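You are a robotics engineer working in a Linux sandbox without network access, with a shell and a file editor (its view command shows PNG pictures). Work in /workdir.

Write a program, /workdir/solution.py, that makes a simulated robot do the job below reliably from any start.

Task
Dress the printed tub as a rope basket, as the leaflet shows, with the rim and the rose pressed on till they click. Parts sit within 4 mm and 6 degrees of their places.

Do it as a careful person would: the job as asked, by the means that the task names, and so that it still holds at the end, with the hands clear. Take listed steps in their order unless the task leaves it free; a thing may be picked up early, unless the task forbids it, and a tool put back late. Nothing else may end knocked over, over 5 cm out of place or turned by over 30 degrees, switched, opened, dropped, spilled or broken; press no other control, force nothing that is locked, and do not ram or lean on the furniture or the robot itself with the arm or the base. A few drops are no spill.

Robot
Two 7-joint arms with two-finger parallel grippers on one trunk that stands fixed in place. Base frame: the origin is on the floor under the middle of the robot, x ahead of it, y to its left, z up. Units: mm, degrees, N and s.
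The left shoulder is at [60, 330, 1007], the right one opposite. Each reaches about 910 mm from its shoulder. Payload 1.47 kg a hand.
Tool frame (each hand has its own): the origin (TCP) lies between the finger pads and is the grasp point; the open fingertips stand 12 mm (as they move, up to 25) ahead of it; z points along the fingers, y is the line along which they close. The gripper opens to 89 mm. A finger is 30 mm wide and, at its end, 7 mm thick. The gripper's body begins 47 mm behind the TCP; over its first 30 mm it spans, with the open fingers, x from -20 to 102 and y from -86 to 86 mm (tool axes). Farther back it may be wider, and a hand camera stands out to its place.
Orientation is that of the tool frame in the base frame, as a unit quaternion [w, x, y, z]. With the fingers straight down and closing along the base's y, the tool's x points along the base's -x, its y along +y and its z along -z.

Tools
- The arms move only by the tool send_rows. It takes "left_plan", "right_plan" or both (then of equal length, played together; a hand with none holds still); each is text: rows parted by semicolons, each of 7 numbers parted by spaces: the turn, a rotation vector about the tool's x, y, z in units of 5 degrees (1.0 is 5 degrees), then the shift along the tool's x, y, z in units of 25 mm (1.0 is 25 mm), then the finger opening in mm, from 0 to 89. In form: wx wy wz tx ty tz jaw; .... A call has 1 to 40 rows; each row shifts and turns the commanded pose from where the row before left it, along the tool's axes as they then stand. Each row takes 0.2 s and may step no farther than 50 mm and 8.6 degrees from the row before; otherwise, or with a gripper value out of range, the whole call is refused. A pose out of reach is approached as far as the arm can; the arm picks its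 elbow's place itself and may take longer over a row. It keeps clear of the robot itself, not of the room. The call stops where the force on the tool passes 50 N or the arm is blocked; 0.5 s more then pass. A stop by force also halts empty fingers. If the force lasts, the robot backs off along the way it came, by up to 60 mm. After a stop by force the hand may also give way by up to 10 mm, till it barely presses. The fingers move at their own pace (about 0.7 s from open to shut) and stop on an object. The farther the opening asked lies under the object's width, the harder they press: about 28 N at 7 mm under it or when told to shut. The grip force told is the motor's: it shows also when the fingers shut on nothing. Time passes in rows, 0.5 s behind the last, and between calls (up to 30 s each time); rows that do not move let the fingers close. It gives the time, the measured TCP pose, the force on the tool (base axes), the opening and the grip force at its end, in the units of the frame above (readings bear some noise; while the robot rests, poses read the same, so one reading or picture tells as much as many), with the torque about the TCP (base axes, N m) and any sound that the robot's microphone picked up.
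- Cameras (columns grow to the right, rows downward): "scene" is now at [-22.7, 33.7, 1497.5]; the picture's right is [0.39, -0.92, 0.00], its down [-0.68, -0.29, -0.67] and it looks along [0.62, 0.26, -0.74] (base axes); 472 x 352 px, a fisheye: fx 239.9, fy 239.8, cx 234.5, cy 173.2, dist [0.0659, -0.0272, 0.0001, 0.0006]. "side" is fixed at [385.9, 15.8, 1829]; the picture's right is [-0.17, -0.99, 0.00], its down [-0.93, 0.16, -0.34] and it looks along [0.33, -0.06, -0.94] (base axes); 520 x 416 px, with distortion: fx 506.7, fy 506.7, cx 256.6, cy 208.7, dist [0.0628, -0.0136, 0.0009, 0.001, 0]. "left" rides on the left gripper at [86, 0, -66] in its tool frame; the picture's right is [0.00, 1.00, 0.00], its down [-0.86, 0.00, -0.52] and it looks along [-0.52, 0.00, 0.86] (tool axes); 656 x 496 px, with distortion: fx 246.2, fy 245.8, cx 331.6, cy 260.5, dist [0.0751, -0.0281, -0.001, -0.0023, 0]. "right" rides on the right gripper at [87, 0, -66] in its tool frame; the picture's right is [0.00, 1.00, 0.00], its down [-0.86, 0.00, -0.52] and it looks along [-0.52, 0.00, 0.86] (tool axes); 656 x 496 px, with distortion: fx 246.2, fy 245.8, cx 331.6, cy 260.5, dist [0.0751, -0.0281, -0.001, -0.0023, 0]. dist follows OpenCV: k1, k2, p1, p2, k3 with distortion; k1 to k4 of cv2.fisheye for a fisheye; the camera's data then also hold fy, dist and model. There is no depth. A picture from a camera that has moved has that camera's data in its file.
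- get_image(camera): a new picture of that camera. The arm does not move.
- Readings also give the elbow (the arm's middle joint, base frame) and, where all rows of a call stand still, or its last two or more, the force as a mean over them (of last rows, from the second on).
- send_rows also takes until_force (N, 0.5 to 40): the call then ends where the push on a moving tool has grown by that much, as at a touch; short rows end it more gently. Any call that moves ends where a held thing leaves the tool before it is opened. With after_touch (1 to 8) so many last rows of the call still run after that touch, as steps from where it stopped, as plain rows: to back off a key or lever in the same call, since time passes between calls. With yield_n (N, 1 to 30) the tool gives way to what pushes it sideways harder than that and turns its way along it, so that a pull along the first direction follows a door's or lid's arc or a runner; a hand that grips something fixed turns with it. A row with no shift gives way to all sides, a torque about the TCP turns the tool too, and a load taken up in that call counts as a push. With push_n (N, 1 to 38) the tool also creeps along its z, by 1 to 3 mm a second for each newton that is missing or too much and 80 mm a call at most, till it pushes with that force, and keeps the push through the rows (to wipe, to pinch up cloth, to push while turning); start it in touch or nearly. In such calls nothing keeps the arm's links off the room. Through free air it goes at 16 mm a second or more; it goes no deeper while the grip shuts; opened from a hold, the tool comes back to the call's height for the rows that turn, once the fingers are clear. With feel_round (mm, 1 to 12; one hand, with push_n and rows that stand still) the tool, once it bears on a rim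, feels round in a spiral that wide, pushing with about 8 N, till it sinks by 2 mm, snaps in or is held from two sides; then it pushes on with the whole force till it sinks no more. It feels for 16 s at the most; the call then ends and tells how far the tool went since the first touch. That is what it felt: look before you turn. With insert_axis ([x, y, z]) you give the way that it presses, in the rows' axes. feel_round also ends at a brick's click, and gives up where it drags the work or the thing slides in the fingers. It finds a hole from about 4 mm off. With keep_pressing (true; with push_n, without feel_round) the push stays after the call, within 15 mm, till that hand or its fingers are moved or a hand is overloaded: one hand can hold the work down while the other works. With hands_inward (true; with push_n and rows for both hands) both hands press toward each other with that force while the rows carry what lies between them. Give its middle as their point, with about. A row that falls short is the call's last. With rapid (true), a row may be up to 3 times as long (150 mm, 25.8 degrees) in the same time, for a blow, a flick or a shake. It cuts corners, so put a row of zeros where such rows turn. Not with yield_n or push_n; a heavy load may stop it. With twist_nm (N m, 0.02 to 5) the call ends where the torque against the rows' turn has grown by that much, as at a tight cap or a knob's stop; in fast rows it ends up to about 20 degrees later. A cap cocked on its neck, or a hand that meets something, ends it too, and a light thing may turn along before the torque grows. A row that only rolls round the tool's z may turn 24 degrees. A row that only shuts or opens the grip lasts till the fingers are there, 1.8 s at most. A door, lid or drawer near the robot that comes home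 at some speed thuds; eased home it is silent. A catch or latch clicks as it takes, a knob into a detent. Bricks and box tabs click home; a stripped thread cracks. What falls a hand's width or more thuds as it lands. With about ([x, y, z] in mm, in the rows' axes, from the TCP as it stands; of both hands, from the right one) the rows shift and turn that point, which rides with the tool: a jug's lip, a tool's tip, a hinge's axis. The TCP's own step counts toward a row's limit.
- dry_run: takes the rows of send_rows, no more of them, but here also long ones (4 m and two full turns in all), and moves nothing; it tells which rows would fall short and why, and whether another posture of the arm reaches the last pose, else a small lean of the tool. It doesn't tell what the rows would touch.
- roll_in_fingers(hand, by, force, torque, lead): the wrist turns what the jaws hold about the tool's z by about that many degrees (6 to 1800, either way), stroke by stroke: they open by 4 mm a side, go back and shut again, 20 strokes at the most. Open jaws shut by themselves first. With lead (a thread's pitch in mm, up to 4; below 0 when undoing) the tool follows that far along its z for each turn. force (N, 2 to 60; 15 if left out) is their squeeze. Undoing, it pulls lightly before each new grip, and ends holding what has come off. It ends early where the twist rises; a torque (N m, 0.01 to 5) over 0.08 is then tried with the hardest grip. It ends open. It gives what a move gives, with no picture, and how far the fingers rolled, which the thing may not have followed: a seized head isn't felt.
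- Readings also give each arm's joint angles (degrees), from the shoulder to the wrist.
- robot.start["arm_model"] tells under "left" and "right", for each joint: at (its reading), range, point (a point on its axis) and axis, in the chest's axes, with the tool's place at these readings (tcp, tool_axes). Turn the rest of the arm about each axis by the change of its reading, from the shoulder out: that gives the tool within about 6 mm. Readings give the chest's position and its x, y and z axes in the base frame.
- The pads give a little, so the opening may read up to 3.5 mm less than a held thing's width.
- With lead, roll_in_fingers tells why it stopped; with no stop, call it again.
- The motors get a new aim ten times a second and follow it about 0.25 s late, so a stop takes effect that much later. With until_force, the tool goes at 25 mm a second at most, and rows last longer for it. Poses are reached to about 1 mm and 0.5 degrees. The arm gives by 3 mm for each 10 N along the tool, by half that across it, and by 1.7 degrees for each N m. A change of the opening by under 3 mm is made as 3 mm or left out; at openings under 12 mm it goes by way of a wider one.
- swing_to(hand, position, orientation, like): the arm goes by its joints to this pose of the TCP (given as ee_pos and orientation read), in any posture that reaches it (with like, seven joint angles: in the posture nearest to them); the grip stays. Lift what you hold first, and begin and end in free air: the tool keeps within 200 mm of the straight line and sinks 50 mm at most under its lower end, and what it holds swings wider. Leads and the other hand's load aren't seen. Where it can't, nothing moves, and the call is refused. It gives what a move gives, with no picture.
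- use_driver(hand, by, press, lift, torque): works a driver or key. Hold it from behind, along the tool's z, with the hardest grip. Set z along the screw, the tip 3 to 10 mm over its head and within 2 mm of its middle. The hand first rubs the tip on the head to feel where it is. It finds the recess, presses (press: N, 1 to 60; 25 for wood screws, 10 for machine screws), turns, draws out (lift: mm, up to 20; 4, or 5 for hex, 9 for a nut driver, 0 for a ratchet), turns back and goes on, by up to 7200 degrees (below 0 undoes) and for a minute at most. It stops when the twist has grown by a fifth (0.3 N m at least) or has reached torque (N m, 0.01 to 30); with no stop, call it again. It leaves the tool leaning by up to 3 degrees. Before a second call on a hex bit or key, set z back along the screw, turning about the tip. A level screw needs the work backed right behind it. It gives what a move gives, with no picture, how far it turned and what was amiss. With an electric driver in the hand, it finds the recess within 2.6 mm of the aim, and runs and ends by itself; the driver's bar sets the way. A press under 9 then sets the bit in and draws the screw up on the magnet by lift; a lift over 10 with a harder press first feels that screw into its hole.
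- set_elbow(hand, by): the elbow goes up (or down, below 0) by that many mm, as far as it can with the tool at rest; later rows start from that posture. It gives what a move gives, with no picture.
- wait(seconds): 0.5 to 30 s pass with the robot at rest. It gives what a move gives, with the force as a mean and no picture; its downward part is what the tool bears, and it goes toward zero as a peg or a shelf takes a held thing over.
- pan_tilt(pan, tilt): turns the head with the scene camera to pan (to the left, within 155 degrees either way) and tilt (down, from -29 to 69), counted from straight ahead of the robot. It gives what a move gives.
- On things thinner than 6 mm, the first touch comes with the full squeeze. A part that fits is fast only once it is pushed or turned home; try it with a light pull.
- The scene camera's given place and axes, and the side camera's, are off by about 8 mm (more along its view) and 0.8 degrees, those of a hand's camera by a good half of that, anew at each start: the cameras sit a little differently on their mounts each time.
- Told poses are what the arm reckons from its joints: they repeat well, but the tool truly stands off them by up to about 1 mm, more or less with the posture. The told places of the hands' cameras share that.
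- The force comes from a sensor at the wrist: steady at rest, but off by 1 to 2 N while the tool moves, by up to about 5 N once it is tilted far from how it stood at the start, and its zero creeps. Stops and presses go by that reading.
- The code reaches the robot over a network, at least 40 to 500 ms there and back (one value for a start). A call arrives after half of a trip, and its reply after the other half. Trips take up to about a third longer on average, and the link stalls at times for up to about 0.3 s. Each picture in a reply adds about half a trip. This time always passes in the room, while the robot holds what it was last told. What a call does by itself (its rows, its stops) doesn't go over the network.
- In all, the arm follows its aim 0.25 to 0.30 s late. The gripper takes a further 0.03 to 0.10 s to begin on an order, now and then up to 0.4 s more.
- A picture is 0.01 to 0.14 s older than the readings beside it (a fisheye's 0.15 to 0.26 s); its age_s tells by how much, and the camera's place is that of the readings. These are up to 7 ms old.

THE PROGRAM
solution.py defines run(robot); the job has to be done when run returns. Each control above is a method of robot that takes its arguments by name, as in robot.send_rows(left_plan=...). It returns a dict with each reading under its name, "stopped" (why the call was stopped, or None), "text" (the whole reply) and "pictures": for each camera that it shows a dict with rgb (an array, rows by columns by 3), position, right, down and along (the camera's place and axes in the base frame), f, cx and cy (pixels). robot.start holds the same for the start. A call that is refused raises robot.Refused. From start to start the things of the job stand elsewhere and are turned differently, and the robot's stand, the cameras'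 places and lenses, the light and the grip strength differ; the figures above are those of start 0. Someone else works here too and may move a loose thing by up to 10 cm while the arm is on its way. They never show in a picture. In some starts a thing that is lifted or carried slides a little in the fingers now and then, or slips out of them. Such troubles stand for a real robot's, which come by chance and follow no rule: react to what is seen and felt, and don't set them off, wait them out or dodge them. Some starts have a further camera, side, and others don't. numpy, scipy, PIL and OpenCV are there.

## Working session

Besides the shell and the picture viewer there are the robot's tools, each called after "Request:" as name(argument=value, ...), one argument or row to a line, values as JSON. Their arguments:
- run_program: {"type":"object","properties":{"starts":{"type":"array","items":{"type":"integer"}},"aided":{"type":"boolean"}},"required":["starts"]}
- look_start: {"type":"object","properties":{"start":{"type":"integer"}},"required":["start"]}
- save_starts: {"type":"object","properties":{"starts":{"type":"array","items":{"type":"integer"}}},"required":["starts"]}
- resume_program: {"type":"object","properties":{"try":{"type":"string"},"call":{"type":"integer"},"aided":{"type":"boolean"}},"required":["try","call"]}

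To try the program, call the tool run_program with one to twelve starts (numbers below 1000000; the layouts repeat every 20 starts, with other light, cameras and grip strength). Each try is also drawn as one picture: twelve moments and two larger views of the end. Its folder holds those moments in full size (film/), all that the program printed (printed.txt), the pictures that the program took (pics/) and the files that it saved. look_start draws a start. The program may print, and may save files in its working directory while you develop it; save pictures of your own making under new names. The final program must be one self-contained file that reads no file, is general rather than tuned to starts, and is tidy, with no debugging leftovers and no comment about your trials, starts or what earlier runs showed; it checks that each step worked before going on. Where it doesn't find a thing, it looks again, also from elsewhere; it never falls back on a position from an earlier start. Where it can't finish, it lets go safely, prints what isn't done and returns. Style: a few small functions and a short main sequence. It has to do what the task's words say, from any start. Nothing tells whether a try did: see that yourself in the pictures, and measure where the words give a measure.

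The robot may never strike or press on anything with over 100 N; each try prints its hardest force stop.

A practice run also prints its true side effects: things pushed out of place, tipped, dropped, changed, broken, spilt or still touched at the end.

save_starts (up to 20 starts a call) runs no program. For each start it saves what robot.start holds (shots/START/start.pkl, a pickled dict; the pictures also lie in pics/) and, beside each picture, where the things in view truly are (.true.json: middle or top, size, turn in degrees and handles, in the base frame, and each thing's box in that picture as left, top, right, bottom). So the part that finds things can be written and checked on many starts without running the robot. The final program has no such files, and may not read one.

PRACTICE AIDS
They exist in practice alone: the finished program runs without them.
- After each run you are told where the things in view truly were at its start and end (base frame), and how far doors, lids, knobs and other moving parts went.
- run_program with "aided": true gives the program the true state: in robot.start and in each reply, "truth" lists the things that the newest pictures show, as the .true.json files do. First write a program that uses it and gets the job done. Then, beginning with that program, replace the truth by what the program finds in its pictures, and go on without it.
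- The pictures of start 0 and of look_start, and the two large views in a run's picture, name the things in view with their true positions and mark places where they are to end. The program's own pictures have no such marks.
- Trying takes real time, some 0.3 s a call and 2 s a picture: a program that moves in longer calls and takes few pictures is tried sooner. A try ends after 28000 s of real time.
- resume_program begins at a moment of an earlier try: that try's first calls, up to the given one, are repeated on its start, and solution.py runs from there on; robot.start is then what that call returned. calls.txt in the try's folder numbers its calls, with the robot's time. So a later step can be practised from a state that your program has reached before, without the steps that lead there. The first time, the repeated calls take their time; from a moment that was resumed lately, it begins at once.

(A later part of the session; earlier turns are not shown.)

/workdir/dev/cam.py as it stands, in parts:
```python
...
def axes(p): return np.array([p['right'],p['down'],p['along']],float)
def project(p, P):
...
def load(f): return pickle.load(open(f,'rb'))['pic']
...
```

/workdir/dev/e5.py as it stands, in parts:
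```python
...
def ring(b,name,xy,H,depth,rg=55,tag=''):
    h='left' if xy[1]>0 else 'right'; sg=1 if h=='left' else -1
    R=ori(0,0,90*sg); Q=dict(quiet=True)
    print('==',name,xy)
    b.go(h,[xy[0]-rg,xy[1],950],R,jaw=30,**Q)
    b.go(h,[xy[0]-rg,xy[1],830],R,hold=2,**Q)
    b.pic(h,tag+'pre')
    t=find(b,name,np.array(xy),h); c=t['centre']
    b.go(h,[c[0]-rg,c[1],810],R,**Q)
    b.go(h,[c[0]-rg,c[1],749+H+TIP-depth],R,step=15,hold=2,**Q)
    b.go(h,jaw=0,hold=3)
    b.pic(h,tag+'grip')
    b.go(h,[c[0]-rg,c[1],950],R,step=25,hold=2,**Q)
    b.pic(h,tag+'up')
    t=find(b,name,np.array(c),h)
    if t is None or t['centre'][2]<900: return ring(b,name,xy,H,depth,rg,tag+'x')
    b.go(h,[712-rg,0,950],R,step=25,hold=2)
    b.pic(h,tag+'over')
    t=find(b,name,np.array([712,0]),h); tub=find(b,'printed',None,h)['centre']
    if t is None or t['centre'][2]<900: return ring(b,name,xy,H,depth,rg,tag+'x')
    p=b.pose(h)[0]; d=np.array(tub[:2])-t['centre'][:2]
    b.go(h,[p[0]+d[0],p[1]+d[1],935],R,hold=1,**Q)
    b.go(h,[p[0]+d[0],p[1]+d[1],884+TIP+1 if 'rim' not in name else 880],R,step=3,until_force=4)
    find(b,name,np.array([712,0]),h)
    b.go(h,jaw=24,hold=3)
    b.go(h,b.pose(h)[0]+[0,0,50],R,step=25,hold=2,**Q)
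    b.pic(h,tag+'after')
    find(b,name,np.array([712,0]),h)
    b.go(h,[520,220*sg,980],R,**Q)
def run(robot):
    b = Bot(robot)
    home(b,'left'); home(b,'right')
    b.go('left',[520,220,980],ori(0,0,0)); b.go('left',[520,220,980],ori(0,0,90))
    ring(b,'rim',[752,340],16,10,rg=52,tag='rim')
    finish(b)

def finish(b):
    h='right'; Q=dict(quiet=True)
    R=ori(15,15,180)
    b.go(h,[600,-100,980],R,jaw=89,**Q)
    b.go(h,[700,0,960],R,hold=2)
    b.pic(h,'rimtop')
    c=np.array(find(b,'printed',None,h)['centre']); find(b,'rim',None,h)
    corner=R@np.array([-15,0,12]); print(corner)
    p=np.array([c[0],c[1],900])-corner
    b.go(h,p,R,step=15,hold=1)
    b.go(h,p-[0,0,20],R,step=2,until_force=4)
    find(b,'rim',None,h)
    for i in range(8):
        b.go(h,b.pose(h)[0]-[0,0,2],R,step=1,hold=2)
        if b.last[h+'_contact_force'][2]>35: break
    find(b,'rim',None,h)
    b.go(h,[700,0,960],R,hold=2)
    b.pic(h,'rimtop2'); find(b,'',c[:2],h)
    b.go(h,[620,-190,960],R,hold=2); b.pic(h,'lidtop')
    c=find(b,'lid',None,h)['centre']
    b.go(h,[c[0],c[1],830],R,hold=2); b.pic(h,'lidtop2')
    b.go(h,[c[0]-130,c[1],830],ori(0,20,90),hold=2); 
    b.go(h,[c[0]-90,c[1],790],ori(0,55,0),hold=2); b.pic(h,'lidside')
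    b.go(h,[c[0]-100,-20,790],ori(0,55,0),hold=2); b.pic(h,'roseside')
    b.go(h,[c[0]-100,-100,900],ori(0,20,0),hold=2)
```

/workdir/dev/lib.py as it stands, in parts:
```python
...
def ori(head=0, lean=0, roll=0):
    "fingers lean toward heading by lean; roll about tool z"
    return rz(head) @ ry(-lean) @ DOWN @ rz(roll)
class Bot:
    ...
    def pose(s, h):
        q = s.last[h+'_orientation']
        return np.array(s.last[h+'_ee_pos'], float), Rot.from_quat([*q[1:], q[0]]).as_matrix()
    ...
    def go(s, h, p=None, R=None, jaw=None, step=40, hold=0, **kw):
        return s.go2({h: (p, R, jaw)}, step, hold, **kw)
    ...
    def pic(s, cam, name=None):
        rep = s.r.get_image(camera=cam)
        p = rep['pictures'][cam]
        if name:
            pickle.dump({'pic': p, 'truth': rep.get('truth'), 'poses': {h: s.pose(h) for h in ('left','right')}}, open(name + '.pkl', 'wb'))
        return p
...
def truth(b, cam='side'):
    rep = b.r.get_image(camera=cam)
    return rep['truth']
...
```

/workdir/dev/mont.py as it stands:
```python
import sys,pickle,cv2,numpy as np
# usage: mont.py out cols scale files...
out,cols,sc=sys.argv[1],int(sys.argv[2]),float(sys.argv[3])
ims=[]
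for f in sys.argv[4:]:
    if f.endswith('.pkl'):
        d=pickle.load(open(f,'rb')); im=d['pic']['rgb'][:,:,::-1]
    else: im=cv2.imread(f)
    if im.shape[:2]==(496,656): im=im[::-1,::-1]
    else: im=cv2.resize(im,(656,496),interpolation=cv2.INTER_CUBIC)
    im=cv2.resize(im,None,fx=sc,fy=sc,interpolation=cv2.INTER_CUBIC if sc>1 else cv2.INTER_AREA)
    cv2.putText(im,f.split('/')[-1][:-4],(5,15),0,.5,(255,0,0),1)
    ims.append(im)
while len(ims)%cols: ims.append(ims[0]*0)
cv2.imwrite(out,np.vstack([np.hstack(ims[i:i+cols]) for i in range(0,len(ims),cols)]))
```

```bash
cd /workdir; rm -rf runs/009_start2/pics runs/009_start2/*.pkl; cd dev; python3 - <<'E'
s=open('e5.py').read()
s=s.replace("b.go('left',[520,220,980],ori(0,0,0))","b.go('left',[520,220,980],ori(0,0,180))")
s=s.replace("    print('==',name,xy)\n","    print('==',name,xy)\n    assert not tag.endswith('xx')\n")
s=s.replace("b.go(h,[c[0]-130,c[1],830],ori(0,20,90),hold=2);","b.go(h,[c[0]-130,c[1],850],ori(0,20,90),hold=2);")
open('e5.py','w').write(s)
E
cat lib.py e5.py > ../solution.py
```

```text
(no output)
```

Request:
run_program(
  starts=[2],
  aided=true,
)

```text
start 2: the program ran to its end; ended at 74 s after 58 calls; force stops 0; side effects: none; picture: runs/010_start2/film.png
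truly, at the start (base frame, mm): printed tub middle [712.0, 0.0, 816.0], turned -90.0 degrees; braid hoop middle [602.0, 190.0, 761.0], turned -90.0 degrees; braid hoop middle [752.0, -190.0, 761.0], turned -90.0 degrees; plait hoop middle [602.0, 340.0, 755.0], turned -90.0 degrees; pearl hoop middle [752.0, -340.0, 756.0], turned -90.0 degrees; plait hoop middle [602.0, -340.0, 755.0], turned -90.0 degrees; braid hoop middle [752.0, 190.0, 761.0], turned -90.0 degrees; coiled tub lid middle [602.0, -190.0, 765.0], turned -90.0 degrees; satin rim middle [752.0, 340.0, 757.0], turned -90.0 degrees; rose knob middle [587.0, -20.0, 762.0], turned -90.0 degrees; grey work board middle [677.0, 0.0, 744.0], turned -90.0 degrees
truly, at the end (base frame, mm): printed tub middle [704.0, -2.0, 816.0], turned -90.0 degrees; braid hoop middle [602.0, 190.0, 761.0], turned -90.0 degrees; braid hoop middle [752.0, -190.0, 761.0], turned -90.0 degrees; plait hoop middle [602.0, 340.0, 755.0], turned -90.0 degrees; pearl hoop middle [752.0, -340.0, 756.0], turned -90.0 degrees; plait hoop middle [602.0, -340.0, 755.0], turned -90.0 degrees; braid hoop middle [752.0, 190.0, 761.0], turned -90.0 degrees; coiled tub lid middle [619.0, -138.0, 765.0], turned -89.0 degrees; satin rim middle [704.0, -2.0, 880.0], turned -89.0 degrees; rose knob middle [587.0, -20.0, 762.0], turned -90.0 degrees; grey work board middle [677.0, 0.0, 744.0], turned -90.0 degrees
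-11.    -2.95 -15.47]
t43.4 right at [723.    2.5 916. ] err [ 0.   -0.45  0.53] 0.4deg F [0.5, 0.0, -0.3] T [0.01, 0.05, 0.0] w 88.8 0.0 stop  []
t45.9 right at [722.7   2.2 905. ] err [-0.3  -0.75  9.53] 0.3deg F [-0.1, 0.0, 0.9] T [-0.04, 0.0, -0.01] w 88.8 0.0 stop stopped in row 10 (right hand): the force on the tool change []
       satin rim [712.0, 0.0, 880.0] -90.0 0 [872.0, 889.0]
t47.4 right at [722.7   2.3 904.9] err [0.  0.1 1.9] 0.3deg F [-0.1, 0.0, 2.9] T [-0.1, 0.02, 0.0] w 88.8 0.0 stop  []
t48.8 right at [722.9   2.5 904.7] err [0.2 0.2 1.8] 0.2deg F [-0.6, -0.6, 5.1] T [-0.1, 0.09, 0.0] w 88.8 0.1 stop  []
t50.2 right at [722.8   2.6 904.7] err [-0.1  0.1  2. ] 0.1deg F [0.2, -0.4, 6.6] T [-0.1, 0.07, 0.0] w 89.2 0.3 stop  []
t51.7 right at [722.8   2.7 904.7] err [0.  0.1 2. ] 0.2deg F [-0.4, -0.8, 8.4] T [-0.1, 0.09, 0.0] w 89.2 0.1 stop  []
t53.1 right at [723.3   3.  904.6] err [0.5 0.3 1.9] 0.4deg F [-1.1, -0.9, 10.7] T [-0.13, 0.16, -0.01] w 89.2 0.5 stop  []
t54.5 right at [723.5   3.  904.5] err [0.2 0.  1.9] 0.1deg F [-1.7, -0.9, 12.7] T [-0.13, 0.21, 0.01] w 89.2 0.5 stop  []
t55.9 right at [723.8   3.3 904.4] err [0.3 0.3 1.9] 0.3deg F [-2.3, -1.5, 14.6] T [-0.06, 0.27, -0.01] w 89.2 0.8 stop  []
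t57.3 right at [723.8   3.2 904.4] err [ 0.  -0.1  2. ] 0.2deg F [-1.3, -1.2, 16.2] T [-0.07, 0.28, 0.01] w 89.2 0.3 stop  []
       satin rim [713.0, 0.0, 880.0] -90.0 0 [872.0, 888.0]
t58.8 right at [698.8  -0.8 944. ] err [ -1.2  -0.8 -16. ] 0.8deg F [0.2, 0.0, 0.1] T [0.0, 0.03, -0.02] w 88.8 0.0 stop  []
       satin rim [704.0, -2.0, 880.0] -89.0 0 [872.0, 888.0]
       printed tub [704.0, -2.0, 816.0] -90.0 0 [749.0, 884.0]
t61.2 right at [ 619.4 -189.1  959.7] err [-0.6  0.9 -0.3] 0.2deg F [0.2, 0.0, -0.1] T [0.01, 0.03, -0.01] w 88.8 0.0 stop  []
       coiled tub lid [602.0, -190.0, 765.0] -90.0 0 [749.0, 781.0]
t63.3 right at [ 602.2 -189.8  829.8] err [ 0.2  0.2 -0.2] 0.3deg F [0.5, -0.3, 0.1] T [0.05, 0.07, 0.0] w 88.8 0.1 stop  []
t66.4 right at [ 471.6 -189.7  849.5] err [-0.4  0.3 -0.5] 0.3deg F [0.6, -0.2, -0.2] T [0.04, 0.07, 0.0] w 88.8 0.0 stop  []
t69.8 right at [ 512.  -189.6  790.4] err [0.  0.4 0.4] 0.4deg F [0.3, 0.1, -0.2] T [0.0, -0.01, -0.02] w 88.8 0.1 stop  []
t71.9 right at [502.5 -20.8 788.8] err [ 0.5 -0.8 -1.2] 0.2deg F [0.8, -0.4, -0.2] T [0.04, 0.02, 0.03] w 88.8 0.2 stop  []
t74.0 right at [500.9 -99.9 900.3] err [-1.1  0.1  0.3] 0.4deg F [0.4, 0.1, -0.1] T [-0.02, 0.04, -0.03] w 88.8 0.0 stop  []
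```

```bash
cd /workdir; R=$(ls -d runs/*|tail -1); echo $R; sed -n '5,200p' $R/printed.txt | cut -c1-215 | sed 's/ err .*deg//' | head -26; tail -2 $R/calls.txt
```

```text
runs/010_start2
== rim [752, 340]
       satin rim [752.0, 340.0, 757.0] -90.0 0 [749.0, 765.0]
t19.9 left at [699.3 339.9 778.2] F [0.0, 0.0, 0.2] T [0.01, 0.01, 0.01] w 13.3 27.7 stop  []
       satin rim [751.0, 340.0, 929.0] -90.0 0 [921.0, 937.0]
t26.5 left at [658.3   0.4 949.5] F [-0.2, 0.1, -0.1] T [-0.01, -0.01, 0.0] w 13.3 28.1 stop  []
       satin rim [709.0, 0.0, 929.0] -90.0 1 [920.0, 938.0]
       printed tub [712.0, 0.0, 816.0] -90.0 0 [749.0, 884.0]
t30.7 left at [662.1   0.3 907.2] F [0.3, -0.1, 0.4] T [-0.01, 0.01, 0.0] w 13.3 28.3 stop stopped in row 12 (left hand): the force on the tool changed []
       satin rim [713.0, 0.0, 886.0] -90.0 0 [878.0, 895.0]
t32.4 left at [662.2   0.3 907.2] F [0.1, 0.1, 0.1] T [-0.02, 0.0, 0.0] w 24.4 0.1 stop  []
       satin rim [712.0, -1.0, 880.0] -90.0 0 [872.0, 888.0]
t41.4 right at [699.9  -0.  960. ] F [-0.1, 0.0, 0.0] T [0.0, -0.01, -0.01] w 88.8 0.0 stop  []
       printed tub [712.0, 0.0, 816.0] -90.0 0 [749.0, 884.0]
       satin rim [712.0, -1.0, 880.0] -90.0 0 [872.0, 888.0]
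[-11.    -2.95 -15.47]
t43.4 right at [723.    2.5 916. ] F [0.5, 0.0, -0.3] T [0.01, 0.05, 0.0] w 88.8 0.0 stop  []
t45.9 right at [722.7   2.2 905. ] F [-0.1, 0.0, 0.9] T [-0.04, 0.0, -0.01] w 88.8 0.0 stop stopped in row 10 (right hand): the force on the tool change []
       satin rim [712.0, 0.0, 880.0] -90.0 0 [872.0, 889.0]
t47.4 right at [722.7   2.3 904.9] F [-0.1, 0.0, 2.9] T [-0.1, 0.02, 0.0] w 88.8 0.0 stop  []
t48.8 right at [722.9   2.5 904.7] F [-0.6, -0.6, 5.1] T [-0.1, 0.09, 0.0] w 88.8 0.1 stop  []
t50.2 right at [722.8   2.6 904.7] F [0.2, -0.4, 6.6] T [-0.1, 0.07, 0.0] w 89.2 0.3 stop  []
t51.7 right at [722.8   2.7 904.7] F [-0.4, -0.8, 8.4] T [-0.1, 0.09, 0.0] w 89.2 0.1 stop  []
t53.1 right at [723.3   3.  904.6] F [-1.1, -0.9, 10.7] T [-0.13, 0.16, -0.01] w 89.2 0.5 stop  []
t54.5 right at [723.5   3.  904.5] F [-1.7, -0.9, 12.7] T [-0.13, 0.21, 0.01] w 89.2 0.5 stop  []
t55.9 right at [723.8   3.3 904.4] F [-2.3, -1.5, 14.6] T [-0.06, 0.27, -0.01] w 89.2 0.8 stop  []
t57.3 right at [723.8   3.2 904.4] F [-1.3, -1.2, 16.2] T [-0.07, 0.28, 0.01] w 89.2 0.3 stop  []
57 72.0 s get_image
58 74.0 s send_rows
```

```bash
cd /workdir; R=runs/010_start2; python3 dev/mont.py v/a.png 3 1 $R/{rimover,rimtop,lidtop,lidtop2,lidside,roseside}.pkl; grep -n "41\.\|43\." $R/calls.txt
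```

```text
29:29 41.4 s send_rows
30:30 41.5 s get_image
31:31 41.6 s get_image
32:32 41.7 s get_image
33:33 43.4 s send_rows
```

View /workdir/v/a.png

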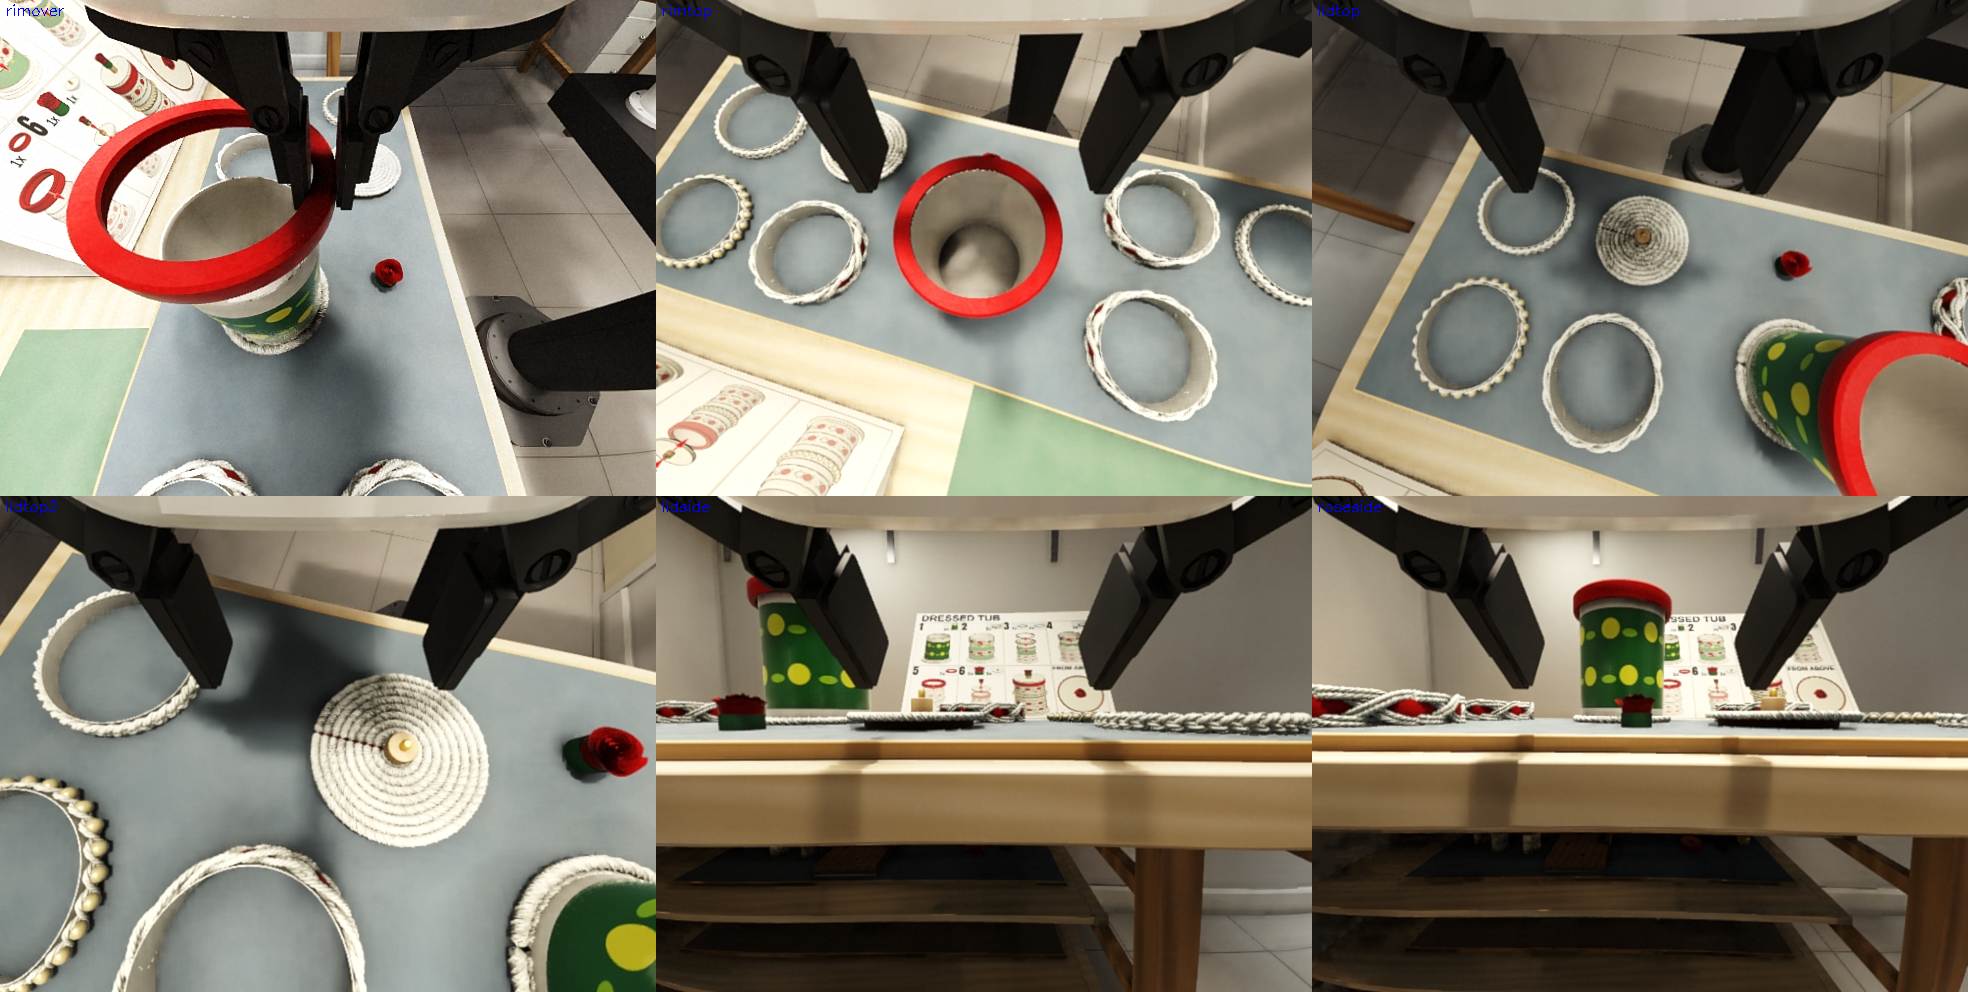

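```bash
cd /workdir/dev; cat > e6.py <<'E'
def find(b,name,cam='side'):
    c=[t for t in truth(b,cam) if name in t['name'] and 'board' not in t['name']]
    for t in c: print('      ',t['name'],t['centre'],t['yaw'],t['tilt'],t['foot_top_z'])
    return np.array(c[0]['centre'])
def up(b,h,d,step=10):
    b.go(h,b.pose(h)[0]+[0,0,d],step=step,hold=1)
def run(robot):
    b = Bot(robot); h='right'; Q=dict(quiet=True)
    R=ori(15,15,180); p=b.pose(h)[0]
    b.go(h,p-[0,0,20],R,step=2,until_force=4)
    r=b.go(h,b.pose(h)[0]-[0,0,50],R,step=2,until_force=33)
    print(r['text'][-500:])
    find(b,'rim',h); find(b,'printed',h)
    up(b,h,60)
    b.pic(h,'rimpressed'); find(b,'rim',h); find(b,'printed',h)
    b.go(h,[620,-190,960],R,jaw=50,hold=2)
    c=find(b,'lid',h)
    b.go(h,[c[0],c[1],850],R,hold=2); c=find(b,'lid',h)
    R=ori(15,15,0+180)
    for i,(p,Rr) in enumerate([([c[0],c[1],820],ori(0,10,180)),([c[0],c[1]-30,830],ori(0,0,-90)),([c[0]-40,c[1],820],ori(0,30,-90)),([c[0],c[1],820],ori(0,10,180)),([c[0]-40,c[1]-30,830],ori(0,0,90)),([c[0]-80,c[1],810],ori(0,35,0)),([500,-20,800],ori(0,35,0)),([580,-20,820],ori(0,0,0)),([540,-60,820],ori(40,15,0))]):
        b.go(h,p,Rr,hold=3,quiet=True); b.pic(h,'c%d'%i)
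    find(b,'')
E
cat lib.py e6.py > ../solution.py
cat > calib.py <<'E'
import sys; sys.path.insert(0,'/workdir/dev')
from cam import *
from scipy.spatial.transform import Rotation as Rot
from scipy.optimize import least_squares
import itertools,time
np.set_printoptions(precision=2,suppress=True,linewidth=160)
def fix(p,x):
    A=axes(p); q=dict(p); q['position']=p['position']+x[:3]@A
    B=Rot.from_rotvec(np.radians(x[3:])).as_matrix()@A
    q['right'],q['down'],q['along']=B
    return q
def feats(p,z=755,c=(680,0),half=520,s=1.0):
    g=(np.arange(int(2*half*s))-half*s+.5)/s
    P=np.stack(np.broadcast_arrays(c[0]-g[:,None],c[1]-g[None,:],z),-1)
    loc=(P-p['position'])@axes(p).T
    uv=project(p,P).astype(np.float32)
    ok=(loc[...,2]>0)&(np.hypot(loc[...,0],loc[...,1])<1.6*loc[...,2])&(uv[...,0]>4)&(uv[...,0]<651)&(uv[...,1]>4)&(uv[...,1]<400)&(np.linalg.norm(loc,axis=2)<2*(p['position'][2]-z))
    im=cv2.remap(cv2.cvtColor(p['rgb'],cv2.COLOR_RGB2GRAY),uv[...,0],uv[...,1],cv2.INTER_CUBIC)
    sift=cv2.SIFT_create(contrastThreshold=.015,enable_precise_upscale=True)
    k,d=sift.detectAndCompute(im,ok.astype(np.uint8))
    pt=np.array([a.pt for a in k]); W=np.c_[c[0]-(pt[:,1]-half*s+.5)/s,c[1]-(pt[:,0]-half*s+.5)/s,np.full(len(pt),z)]
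    loc=(W-p['position'])@axes(p).T
    return W,loc/np.linalg.norm(loc,axis=1)[:,None],d
def calib(ps,verbose=True):
    F=[feats(p,c=(680,ps[0]['position'][1]*.7),half=400,s=1.3) for p in ps]; M=[]
    for i,j in itertools.combinations(range(len(ps)),2):
        m=cv2.BFMatcher().knnMatch(F[i][2],F[j][2],k=2)
        m=[(a.queryIdx,a.trainIdx) for a,b in m if a.distance<.8*b.distance and np.linalg.norm(F[i][0][a.queryIdx]-F[j][0][a.trainIdx])<50]
        if len(m): m=np.array(m); M.append((i,j,F[i][1][m[:,0]],F[j][1][m[:,1]]))
    if verbose: print([len(m[2]) for m in M])
    def res(x,full=False):
        Q=[fix(p,x) for p in ps]; out=[];Z=[]
        for i,j,a,b in M:
            a=a@axes(Q[i]); b=b@axes(Q[j]); n=np.cross(a,b); n/=np.linalg.norm(n,axis=1)[:,None]
            out.append(n@(Q[i]['position']-Q[j]['position']))
        return np.r_[np.concatenate(out),x[:3]/4*.3,x[3:]/.5*.3]
    x=np.zeros(6)
    for sc in (4,1.5,.6):
        r=least_squares(res,x,loss='cauchy',f_scale=sc); x=r.x
    cov=np.linalg.inv(r.jac.T@r.jac)*.5**2
    if verbose: print(x,'sd',np.sqrt(np.diag(cov)),'med',np.median(abs(r.fun)).round(2),(abs(r.fun)<1).sum())
    return x
if __name__=='__main__':
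    for R,n in (('006_start0',6),('007_start0',4),('008_start1',4)):
        for h in ('left','right'):
            ps=[load(f'/workdir/runs/{R}/cal_{h}_{i}.pkl') for i in range(n)]
            print(R,h); t=time.time(); calib(ps); print(time.time()-t)
E
python3 calib.py
```

```text
006_start0 left
[58, 23, 141, 54, 44, 17, 85, 58, 65, 10, 36, 20, 76, 14, 53]
[ 2.07 -1.41  4.7  -0.76 -0.22 -0.22] sd [0.12 0.16 0.35 0.02 0.02 0.05] med 2.21 295
5.247365474700928
006_start0 right
[50, 27, 148, 89, 106, 36, 49, 64, 87, 26, 45, 47, 78, 48, 102]
[ 2.39  5.65 -4.06 -0.56  0.27  0.15] sd [0.08 0.13 0.26 0.01 0.01 0.04] med 2.26 420
6.3812291622161865
007_start0 left
[60, 22, 14, 30, 53, 31]
[-20.77  57.44  17.3   -3.17   2.06 -21.24] sd [0.15 0.48 0.86 0.18 0.2  0.64] med 4.05 56
3.1290223598480225
007_start0 right
[57, 45, 40, 35, 63, 55]
[ 13.39  72.74 -20.42  -6.92  -6.07  25.44] sd [0.18 0.33 0.73 0.11 0.2  0.6 ] med 3.43 86
4.706540107727051
008_start1 left
[56, 22, 24, 29, 55, 37]
[-18.19  62.52   7.67  -2.63   5.03 -28.13] sd [0.18 0.37 0.92 0.16 0.2  0.56] med 2.61 73
3.650225877761841
008_start1 right
[68, 22, 53, 31, 50, 44]
[ 1.19 50.26 -8.12  2.2  -7.03 19.06] sd [0.28 0.65 0.62 0.15 0.17 0.39] med 4.93 57
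5.574258327484131/workdir/dev/calib.py:16: RuntimeWarning: overflow encountered in cast
  uv=project(p,P).astype(np.float32)
```

Request:
resume_program(
  try="runs/010_start2",
  call=33,
  aided=true,
)

```text
start 2: the program ran to its end; ended at 83 s after 31 calls; force stops 0; side effects: none; picture: runs/011_start2/film.png
truly, at the start (base frame, mm): printed tub middle [712.0, 0.0, 816.0], turned -90.0 degrees; braid hoop middle [602.0, 190.0, 761.0], turned -90.0 degrees; braid hoop middle [752.0, -190.0, 761.0], turned -90.0 degrees; plait hoop middle [602.0, 340.0, 755.0], turned -90.0 degrees; pearl hoop middle [752.0, -340.0, 756.0], turned -90.0 degrees; plait hoop middle [602.0, -340.0, 755.0], turned -90.0 degrees; braid hoop middle [752.0, 190.0, 761.0], turned -90.0 degrees; coiled tub lid middle [602.0, -190.0, 765.0], turned -90.0 degrees; satin rim middle [752.0, 340.0, 757.0], turned -90.0 degrees; rose knob middle [587.0, -20.0, 762.0], turned -90.0 degrees; grey work board middle [677.0, 0.0, 744.0], turned -90.0 degrees
truly, at the end (base frame, mm): printed tub middle [714.0, 4.0, 816.0], turned -90.0 degrees; braid hoop middle [602.0, 190.0, 761.0], turned -90.0 degrees; braid hoop middle [752.0, -190.0, 761.0], turned -90.0 degrees; plait hoop middle [602.0, 340.0, 755.0], turned -90.0 degrees; pearl hoop middle [752.0, -340.0, 756.0], turned -90.0 degrees; plait hoop middle [602.0, -340.0, 755.0], turned -90.0 degrees; braid hoop middle [752.0, 190.0, 761.0], turned -90.0 degrees; coiled tub lid middle [619.0, -138.0, 765.0], turned -90.0 degrees; satin rim middle [714.0, 4.0, 879.0], turned -90.0 degrees; rose knob middle [587.0, -20.0, 762.0], turned -90.0 degrees; grey work board middle [677.0, 0.0, 744.0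], turned -90.0 degrees
t45.7 right at [723.6   2.1 904.9] err [ 0.4 -0.4  9. ] 0.3deg F [-0.2, -0.1, 0.8] T [-0.03, 0.01, -0.02] w 88.8 0.1 stop stopped in row 9 (right hand): the force on the tool changed []
t50.3 right at [727.1   2.2 901.4] err [ 3.5  0.1 46.5] 1.4deg F [0.1, -0.3, 1.4] T [-0.12, 0.02, -0.01] w 89.2 0.0 stop stopped in row 20 (right hand): the force on the tool change ['heard: snap']
2
right_grasp_force: 0.0
right_joint angles: [23.9, 49.4, 6.5, 60.1, -11.0, 55.3, 17.7]
right_elbow: [292.0, -220.9, 1158.2]
right joints allow a turn about the tool's z of: [170.0, -210.0]
chest position: [0.1, -0.1, 1007.1]
chest axes: [[1.0, 0.0, 0.0001], [0.0, 1.0, 0.0], [-0.0001, 0.0, 1.0]]
head pan, tilt: [13.1, 56.6]
heard: snap
stopped in row 20 (right hand): the force on the tool changed by as much as was asked; the commanded pose now lies on the row's line, as far along as the tool got
       satin rim [714.0, 4.0, 879.0] -90.0 0 [871.0, 887.0]
       printed tub [714.0, 4.0, 816.0] -90.0 0 [749.0, 884.0]
t52.5 right at [726.7   2.5 960.3] err [-0.4  0.3 -1.1] 0.4deg F [0.4, 0.2, 0.1] T [-0.03, 0.06, -0.01] w 88.8 0.1 stop  []
       satin rim [714.0, 4.0, 879.0] -90.0 0 [871.0, 887.0]
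       printed tub [714.0, 4.0, 816.0] -90.0 0 [749.0, 884.0]
t55.0 right at [ 620.4 -190.6  960.7] err [ 0.4 -0.6  0.7] 0.3deg F [0.3, 0.2, -0.3] T [-0.03, 0.04, -0.01] w 50.1 0.1 stop  []
       coiled tub lid [602.0, -190.0, 765.0] -90.0 0 [749.0, 781.0]
t56.8 right at [ 602.  -189.8  850. ] err [0.  0.2 0. ] 0.2deg F [0.1, -0.2, 0.0] T [0.03, 0.02, 0.0] w 50.1 0.0 stop  []
       coiled tub lid [602.0, -190.0, 765.0] -90.0 0 [749.0, 781.0]
       printed tub [714.0, 4.0, 816.0] -90.0 0 [749.0, 884.0]
       braid hoop [602.0, 190.0, 761.0] -90.0 0 [749.0, 774.0]
       braid hoop [752.0, -190.0, 761.0] -90.0 0 [749.0, 774.0]
       plait hoop [602.0, 340.0, 755.0] -90.0 0 [749.0, 761.0]
       pearl hoop [752.0, -340.0, 756.0] -90.0 0 [749.0, 763.0]
       plait hoop [602.0, -340.0, 755.0] -90.0 0 [749.0, 761.0]
       braid hoop [752.0, 190.0, 761.0] -90.0 0 [749.0, 774.0]
       coiled tub lid [619.0, -138.0, 765.0] -90.0 0 [749.0, 781.0]
       satin rim [714.0, 4.0, 879.0] -90.0 0 [871.0, 887.0]
       rose knob [587.0, -20.0, 762.0] -90.0 0 [749.0, 776.0]
```

```bash
cd /workdir; cat > /tmp/u.py <<'E'
import sys; sys.path.insert(0,'dev')
from cam import *
fs=['runs/006_start0/cal_left_1.pkl','runs/008_start1/cal_left_1.pkl','runs/010_start2/lidtop.pkl','runs/004_start0/plait.pkl']
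a=[];b=[]
for f in fs:
    im=load(f)['rgb']; g=cv2.GaussianBlur(im.astype(np.float32),(0,0),.7)
    u=np.log((g[...,0]+8)/(g[...,2]+8))
    a.append(im[:,:,::-1]); b.append(cv2.applyColorMap(np.clip(128+u*320,0,255).astype(np.uint8),cv2.COLORMAP_TURBO))
cv2.imwrite('v/a.png',cv2.resize(np.vstack([np.hstack(a),np.hstack(b)]),None,fx=.75,fy=.75,interpolation=cv2.INTER_AREA))
E
python3 /tmp/u.py
```

```text
(no output)
```

View /workdir/v/a.png

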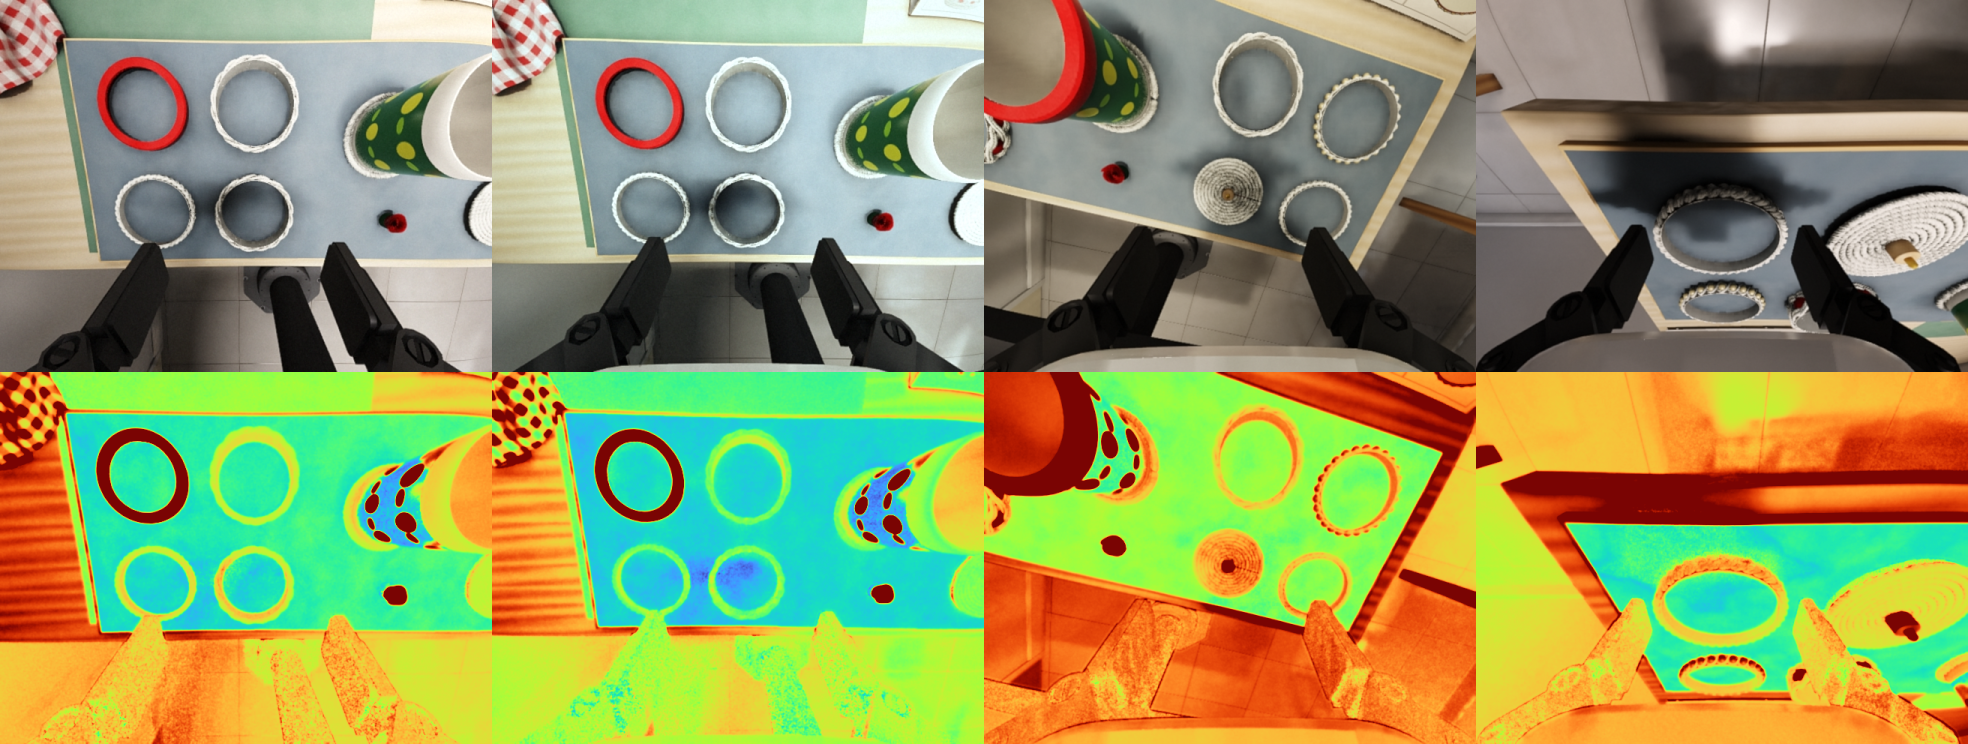

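```bash
cd /workdir/dev; cat > fit0.py <<'E'
import sys; sys.path.insert(0,'/workdir/dev')
from cam import *
from calib import fix
from scipy.optimize import least_squares
from scipy.ndimage import map_coordinates, convolve1d
np.set_printoptions(precision=2,suppress=True,linewidth=160)
A=np.linspace(0,2*np.pi,72,endpoint=False); RAD=np.c_[np.cos(A),np.sin(A),0*A]; TAN=np.c_[-np.sin(A),np.cos(A),0*A]
def warm(p):
    if 'u' not in p:
        g=cv2.GaussianBlur(p['rgb'].astype(np.float32),(0,0),.6)
        p['u']=np.log((g[...,0]+8)/(g[...,2]+8)); p['red']=(g[...,0]-g[...,1])/(g.sum(2)+30)
    return p
def outline(sh,c,eye):
    "sh: list of (r,z0,z1,sign)"
    P=[];S=[]
    for r,z0,z1,s in sh:
        q=c+r*RAD; far=((q-eye)*RAD).sum(1)>0
        P.append(q+np.outer(np.where(far==(s>0),z1,z0),[0,0,1])); S.append(s*RAD)
    return np.vstack(P),np.vstack(S),np.vstack([TAN]*len(sh))
def edges(p,P,S,T,reach,key):
    uv=project(p,P); t=project(p,P+T)-uv; n=np.c_[t[:,1],-t[:,0]]; n/=np.linalg.norm(n,axis=1)[:,None]
    n*=np.sign(((project(p,P+S)-uv)*n).sum(1))[:,None]
    s=np.arange(-reach-2,reach+2.01,.25)
    X=uv[:,None]+s[None,:,None]*n[:,None]
    v=map_coordinates(p[key],[X[...,1],X[...,0]],order=1,cval=np.nan)
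    if key=='u': v=np.minimum(v-v.min(1)[:,None],.35)
    k=np.arange(-8,9); k=-k*np.exp(-k**2/32.); k/=k[k>0].sum()
    g=np.nan_to_num(convolve1d(v,-k,axis=1))[:,8:-8]; i=g.argmax(1); st=g.max(1)
    ok=(st>.07)&(i>0)&(i<g.shape[1]-1)
    return uv+s[8:-8][i][:,None]*n,n,ok
SH={'braid':([(57.5,3,22,1),(52,0,25,-1)],'u'),'plait':([(57.5,3,9,1),(52,0,12,-1)],'u'),'pearl':([(58,4,10,1),(52,0,14,-1)],'u'),'rim':([(57.5,0,16,1),(47,13,16,-1)],'red'),'lid':([(56,8,10,1)],'u')}
TH={'left':[('braid',602,190),('braid',752,190),('plait',602,340),('rim',752,340)],'right':[('lid',602,-190),('braid',752,-190),('plait',602,-340),('pearl',752,-340)]}
def calib(ps,th,verbose=True):
    n=len(th); x=np.r_[np.zeros(6),749,np.array([t[1:] for t in th],float).ravel(),np.zeros(2*n)]
    def cen(x,k): return np.r_[x[7+2*k:9+2*k],x[6]]
    for reach in (14,8,4,2.5):
        O=[]
        for i,p in enumerate(ps):
            q=fix(warm(p),x[:6])
            for k,t in enumerate(th):
                sh,key=SH[t[0]]; dr=x[7+2*n+2*k:9+2*n+2*k]
                sh=[(r+d,a,b,s) for (r,a,b,s),d in zip(sh,dr)]
                P,S,T=outline(sh,cen(x,k),q['position']); e,nn,ok=edges(q,P,S,T,reach,key)
                which=np.repeat(np.arange(len(sh)),72); rad=np.vstack([RAD]*len(sh))
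                O.append((i,k,(P-cen(x,k)-dr[which][:,None]*rad)[ok],e[ok],nn[ok],which[ok],rad[ok]))
        def res(x):
            Q=[fix(p,x[:6]) for p in ps]
            return np.concatenate([((project(Q[i],P+cen(x,k)+x[7+2*n+2*k+w][:,None]*rad)-e)*nn).sum(1) for i,k,P,e,nn,w,rad in O]+[x[7+2*n:]*.1])
        r=least_squares(res,x,loss='cauchy',f_scale=reach/4); x=r.x
    if verbose: print(x[:6],'z',x[6].round(2),'dxy',x[7:7+2*n]-np.array([t[1:] for t in th]).ravel(),'\n     dr',x[7+2*n:],'med',np.median(abs(r.fun)).round(2),len(r.fun))
    return x
if __name__=='__main__':
    for R,n in (('006_start0',6),('007_start0',4),('008_start1',4)):
        for h in ('left','right'):
            ps=[load(f'/workdir/runs/{R}/cal_{h}_{i}.pkl') for i in range(n)]
            print(R,h,end=' '); calib(ps,TH[h])
E
time python3 fit0.py
```

```text
006_start0 left [ 3.02 -2.02  4.53 -0.65 -0.06 -0.09] z 747.16 dxy [-0.18 -1.07  0.35 -1.25  0.08 -0.61 -0.45 -1.44] 
     dr [ 1.61 -0.81  1.53 -0.82  1.71 -1.19 -1.76 -1.73] med 0.31 3235
006_start0 right [ 2.64  6.03 -5.01 -0.62  0.34  0.08] z 749.55 dxy [ 1.12 -0.51  1.57 -0.34  0.74 -0.57  1.19 -0.8 ] 
     dr [ 0.88  0.    1.74 -0.98  1.81 -1.21  1.46 -1.01] med 0.28 2874
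007_start0 left [ 3.1  -2.    4.73 -0.8  -0.1   0.05] z 744.71 dxy [-0.31 -1.57  1.68 -1.35 -0.31  0.1   0.73  0.01] 
     dr [ 2.09 -0.56  1.94 -0.51  2.2  -0.85 -0.72 -1.24] med 0.39 2213
007_start0 right [ 2.76  5.42 -5.6  -0.64  0.44 -0.15] z 747.13 dxy [ 1.32  0.01  3.28 -0.2   0.27 -1.36  2.29 -2.34] 
     dr [ 1.61  0.    2.36 -0.47  2.39 -0.67  1.94 -0.51] med 0.27 1958
008_start1 left [ 0.34 -4.26 -4.58  0.16 -0.27  1.16] z 738.98 dxy [-1.49 -2.81  3.85 -1.23 -2.83  2.05  1.64  3.32] 
     dr [ 3.23  0.56  3.11  0.65  3.34  0.35  0.49 -0.2 ] med 0.44 1903
008_start1 right [-2.44  3.37 -0.38 -0.45  0.02 -0.11] z 750.09 dxy [-0.1  -0.06  0.53  0.02 -0.4  -0.14 -0.04 -0.3 ] 
     dr [ 1.31  0.   -5.97 -0.97  1.81 -1.03  1.53 -0.85] med 0.36 1454
real	0m9.929s
user	0m12.900s
sys	0m0.273s
```

```bash
cd /workdir/dev; cat > fit1.py <<'E'
from fit0 import *
import glob
K=['braid','plait','pearl','rim','lid']
def shape(k,v):
    H={'braid':25,'plait':12,'pearl':14,'rim':16,'lid':0}[k]
    return [(v[0],v[1],v[2],1)]+([] if k=='lid' else [(v[3],v[4],v[5],-1)])
V0=np.array([[59,3,22,51.2,0,25],[59,3,9,51.2,0,12],[59,4,10,51.2,0,14],[57,0,16,46,13,16],[56.5,8,10,0,0,0]],float)
names={'braid hoop':0,'plait hoop':1,'pearl hoop':2,'satin rim':3,'coiled tub lid':4}
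R='/workdir/runs/'
groups=[glob.glob(R+'006_start0/cal_left*')+glob.glob(R+'007_start0/cal_left*'),glob.glob(R+'006_start0/cal_right*')+glob.glob(R+'007_start0/cal_right*'),glob.glob(R+'008_start1/cal_left*'),glob.glob(R+'008_start1/cal_right*'),glob.glob(R+'011_start2/c?.pkl')+glob.glob(R+'010_start2/lidtop*.pkl')+glob.glob(R+'011_start2/rimpressed.pkl')]
D=[]
for g,fs in enumerate(groups):
    for f in sorted(fs):
        d=pickle.load(open(f,'rb')); th=[(names[t['name']],np.r_[t['centre'][:2],749]) for t in d['truth'] if t['name'] in names and t['foot_top_z'][0]==749 and np.linalg.norm(np.array(t['centre'][:2])-d['pic']['position'][:2])<330]
        D.append((g,warm(d['pic']),th,f))
G=len(groups); x=np.r_[V0.ravel(),np.zeros(6*G+3*G)]
def cam(x,g,p):
    q=fix(p,x[30+9*g:36+9*g]); q['position']=q['position']+x[36+9*g:39+9*g]; return q
for reach in (14,8,4,3):
    O=[]
    for i,(g,p,th,f) in enumerate(D):
        q=cam(x,g,p)
        for k,c in th:
            P,S,T=outline(shape(K[k],x[6*k:6*k+6]),c,q['position']); e,nn,ok=edges(q,P,S,T,reach,'red' if k==3 else 'u')
            if ok.sum()>30: O.append((i,k,c,q['position'],e[ok],nn[ok],ok))
    def parts(x):
        Q=[cam(x,g,p) for g,p,th,f in D]
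        return [((project(Q[i],outline(shape(K[k],x[6*k:6*k+6]),c,eye)[0][ok])-e)*nn).sum(1) for i,k,c,eye,e,nn,ok in O]
    r=least_squares(lambda x:np.concatenate(parts(x)+[(x[:30]-V0.ravel())*.05,x[30:].reshape(G,9)[:,6:].ravel()*2]),x,loss='cauchy',f_scale=reach/4,max_nfev=8); x=r.x
print(x[:30].reshape(5,6)); print(x[30:].reshape(G,9))
rs=parts(x)
print([(D[i][3][-22:-4],round(float(np.median(abs(np.concatenate([r for r,o in zip(rs,O) if o[0]==i])))),2)) for i in range(len(D)) if any(o[0]==i for o in O)])
pickle.dump(x,open('/tmp/x.pkl','wb'))
E
time python3 fit1.py
```

```text
[[58.92  4.54 23.58 50.54  2.93 24.88]
 [58.91  3.25 10.94 50.5   2.47 12.98]
 [59.74  6.93 10.33 50.47  2.71 13.73]
 [56.96  7.08 14.7  45.76 11.44 16.09]
 [56.97  9.72 11.08  0.    0.    0.  ]]
[[ 2.64 -2.08  4.95 -0.63 -0.12 -0.06 -0.    0.94  3.03]
 [ 2.39  6.07 -4.97 -0.61  0.28  0.12 -1.06  0.43  0.42]
 [ 0.12 -2.84 -3.38  0.39 -0.07  0.63  1.41  0.69  2.86]
 [-2.41  3.49 -0.44 -0.42 -0.01 -0.05  0.24  0.01 -0.16]
 [ 0.22  4.56 -1.26 -0.02 -0.43  0.37 -0.59 -1.18 -0.66]]
[('_start0/cal_left_0', 0.26), ('_start0/cal_left_1', 0.25), ('_start0/cal_left_2', 0.25), ('_start0/cal_left_3', 0.33), ('_start0/cal_left_4', 0.25), ('_start0/cal_left_5', 0.26), ('_start0/cal_left_0', 0.26), ('_start0/cal_left_1', 0.25), ('_start0/cal_left_2', 0.25), ('_start0/cal_left_3', 0.26), ('start0/cal_right_0', 0.39), ('start0/cal_right_1', 0.29), ('start0/cal_right_2', 0.34), ('start0/cal_right_3', 0.45), ('start0/cal_right_4', 0.38), ('start0/cal_right_5', 0.48), ('start0/cal_right_0', 0.35), ('start0/cal_right_1', 0.26), ('start0/cal_right_2', 0.36), ('start0/cal_right_3', 0.28), ('_start1/cal_left_0', 0.26), ('_start1/cal_left_1', 0.26), ('_start1/cal_left_2', 0.45), ('_start1/cal_left_3', 0.26), ('start1/cal_right_0',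 0.34), ('start1/cal_right_1', 0.29), ('start1/cal_right_2', 0.5), ('start1/cal_right_3', 0.43), ('/010_start2/lidtop', 0.49), ('010_start2/lidtop2', 0.64), ('runs/011_start2/c0', 0.49), ('runs/011_start2/c1', 0.74), ('runs/011_start2/c2', 0.49), ('runs/011_start2/c3', 0.55), ('runs/011_start2/c4', 0.69), ('runs/011_start2/c5', 0.43), ('runs/011_start2/c7', 0.98), ('runs/011_start2/c8', 0.77), ('_start2/rimpressed', 0.48)]
real	0m53.008s
user	0m55.722s
sys	0m0.835s
```

```bash
cd /workdir/dev; cat > fing.py <<'E'
from fit0 import *
R='/workdir/runs/'
x=pickle.load(open('/tmp/x.pkl','rb'))[30:].reshape(-1,9)
fs=[('006_start0/cal_left_2','left'),('006_start0/cal_right_2','right'),('008_start1/cal_left_2','left'),('008_start1/cal_right_2','right'),('010_start2/lidtop2','right')]
rows=[]
for (f,h),xx in zip(fs,x):
    d=pickle.load(open(R+f+'.pkl','rb')); p,Rm=d['poses'][h]; q=fix(d['pic'],xx[:6])
    print(((d['pic']['position']-p)@Rm),((q['position']-p)@Rm))
    s=8; y=np.arange(-70,70,1/s); z=np.arange(-5,20,1/s)
    P=np.stack(np.broadcast_arrays(15.,y[None],z[:,None]),-1)@Rm.T+p
    uv=project(q,P).astype(np.float32); im=cv2.remap(q['rgb'],uv[...,0],uv[...,1],cv2.INTER_CUBIC)
    im=(255*(im/255.)**.5).astype(np.uint8)
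    for yy in (-51.5,-44.5,44.5,51.5): cv2.line(im,(int((yy+70)*s),0),(int((yy+70)*s),999),(255,0,0),1)
    cv2.line(im,(0,17*s),(9999,17*s),(255,0,0),1)
    rows.append(im)
cv2.imwrite('/workdir/v/a.png',np.vstack(rows)[:,:,::-1])
E
python3 fing.py
```

```text
[ 86.36   0.4  -64.4 ] [ 85.57   3.04 -59.09]
[ 85.99  -0.28 -66.66] [ 83.35   2.12 -74.05]
[ 86.2   -0.01 -65.21] [ 90.38   0.11 -66.63]
[ 85.63  -0.02 -66.59] [ 82.87  -2.44 -68.77]
[ 86.95  -0.45 -66.32] [ 83.69  -0.23 -69.76]
```

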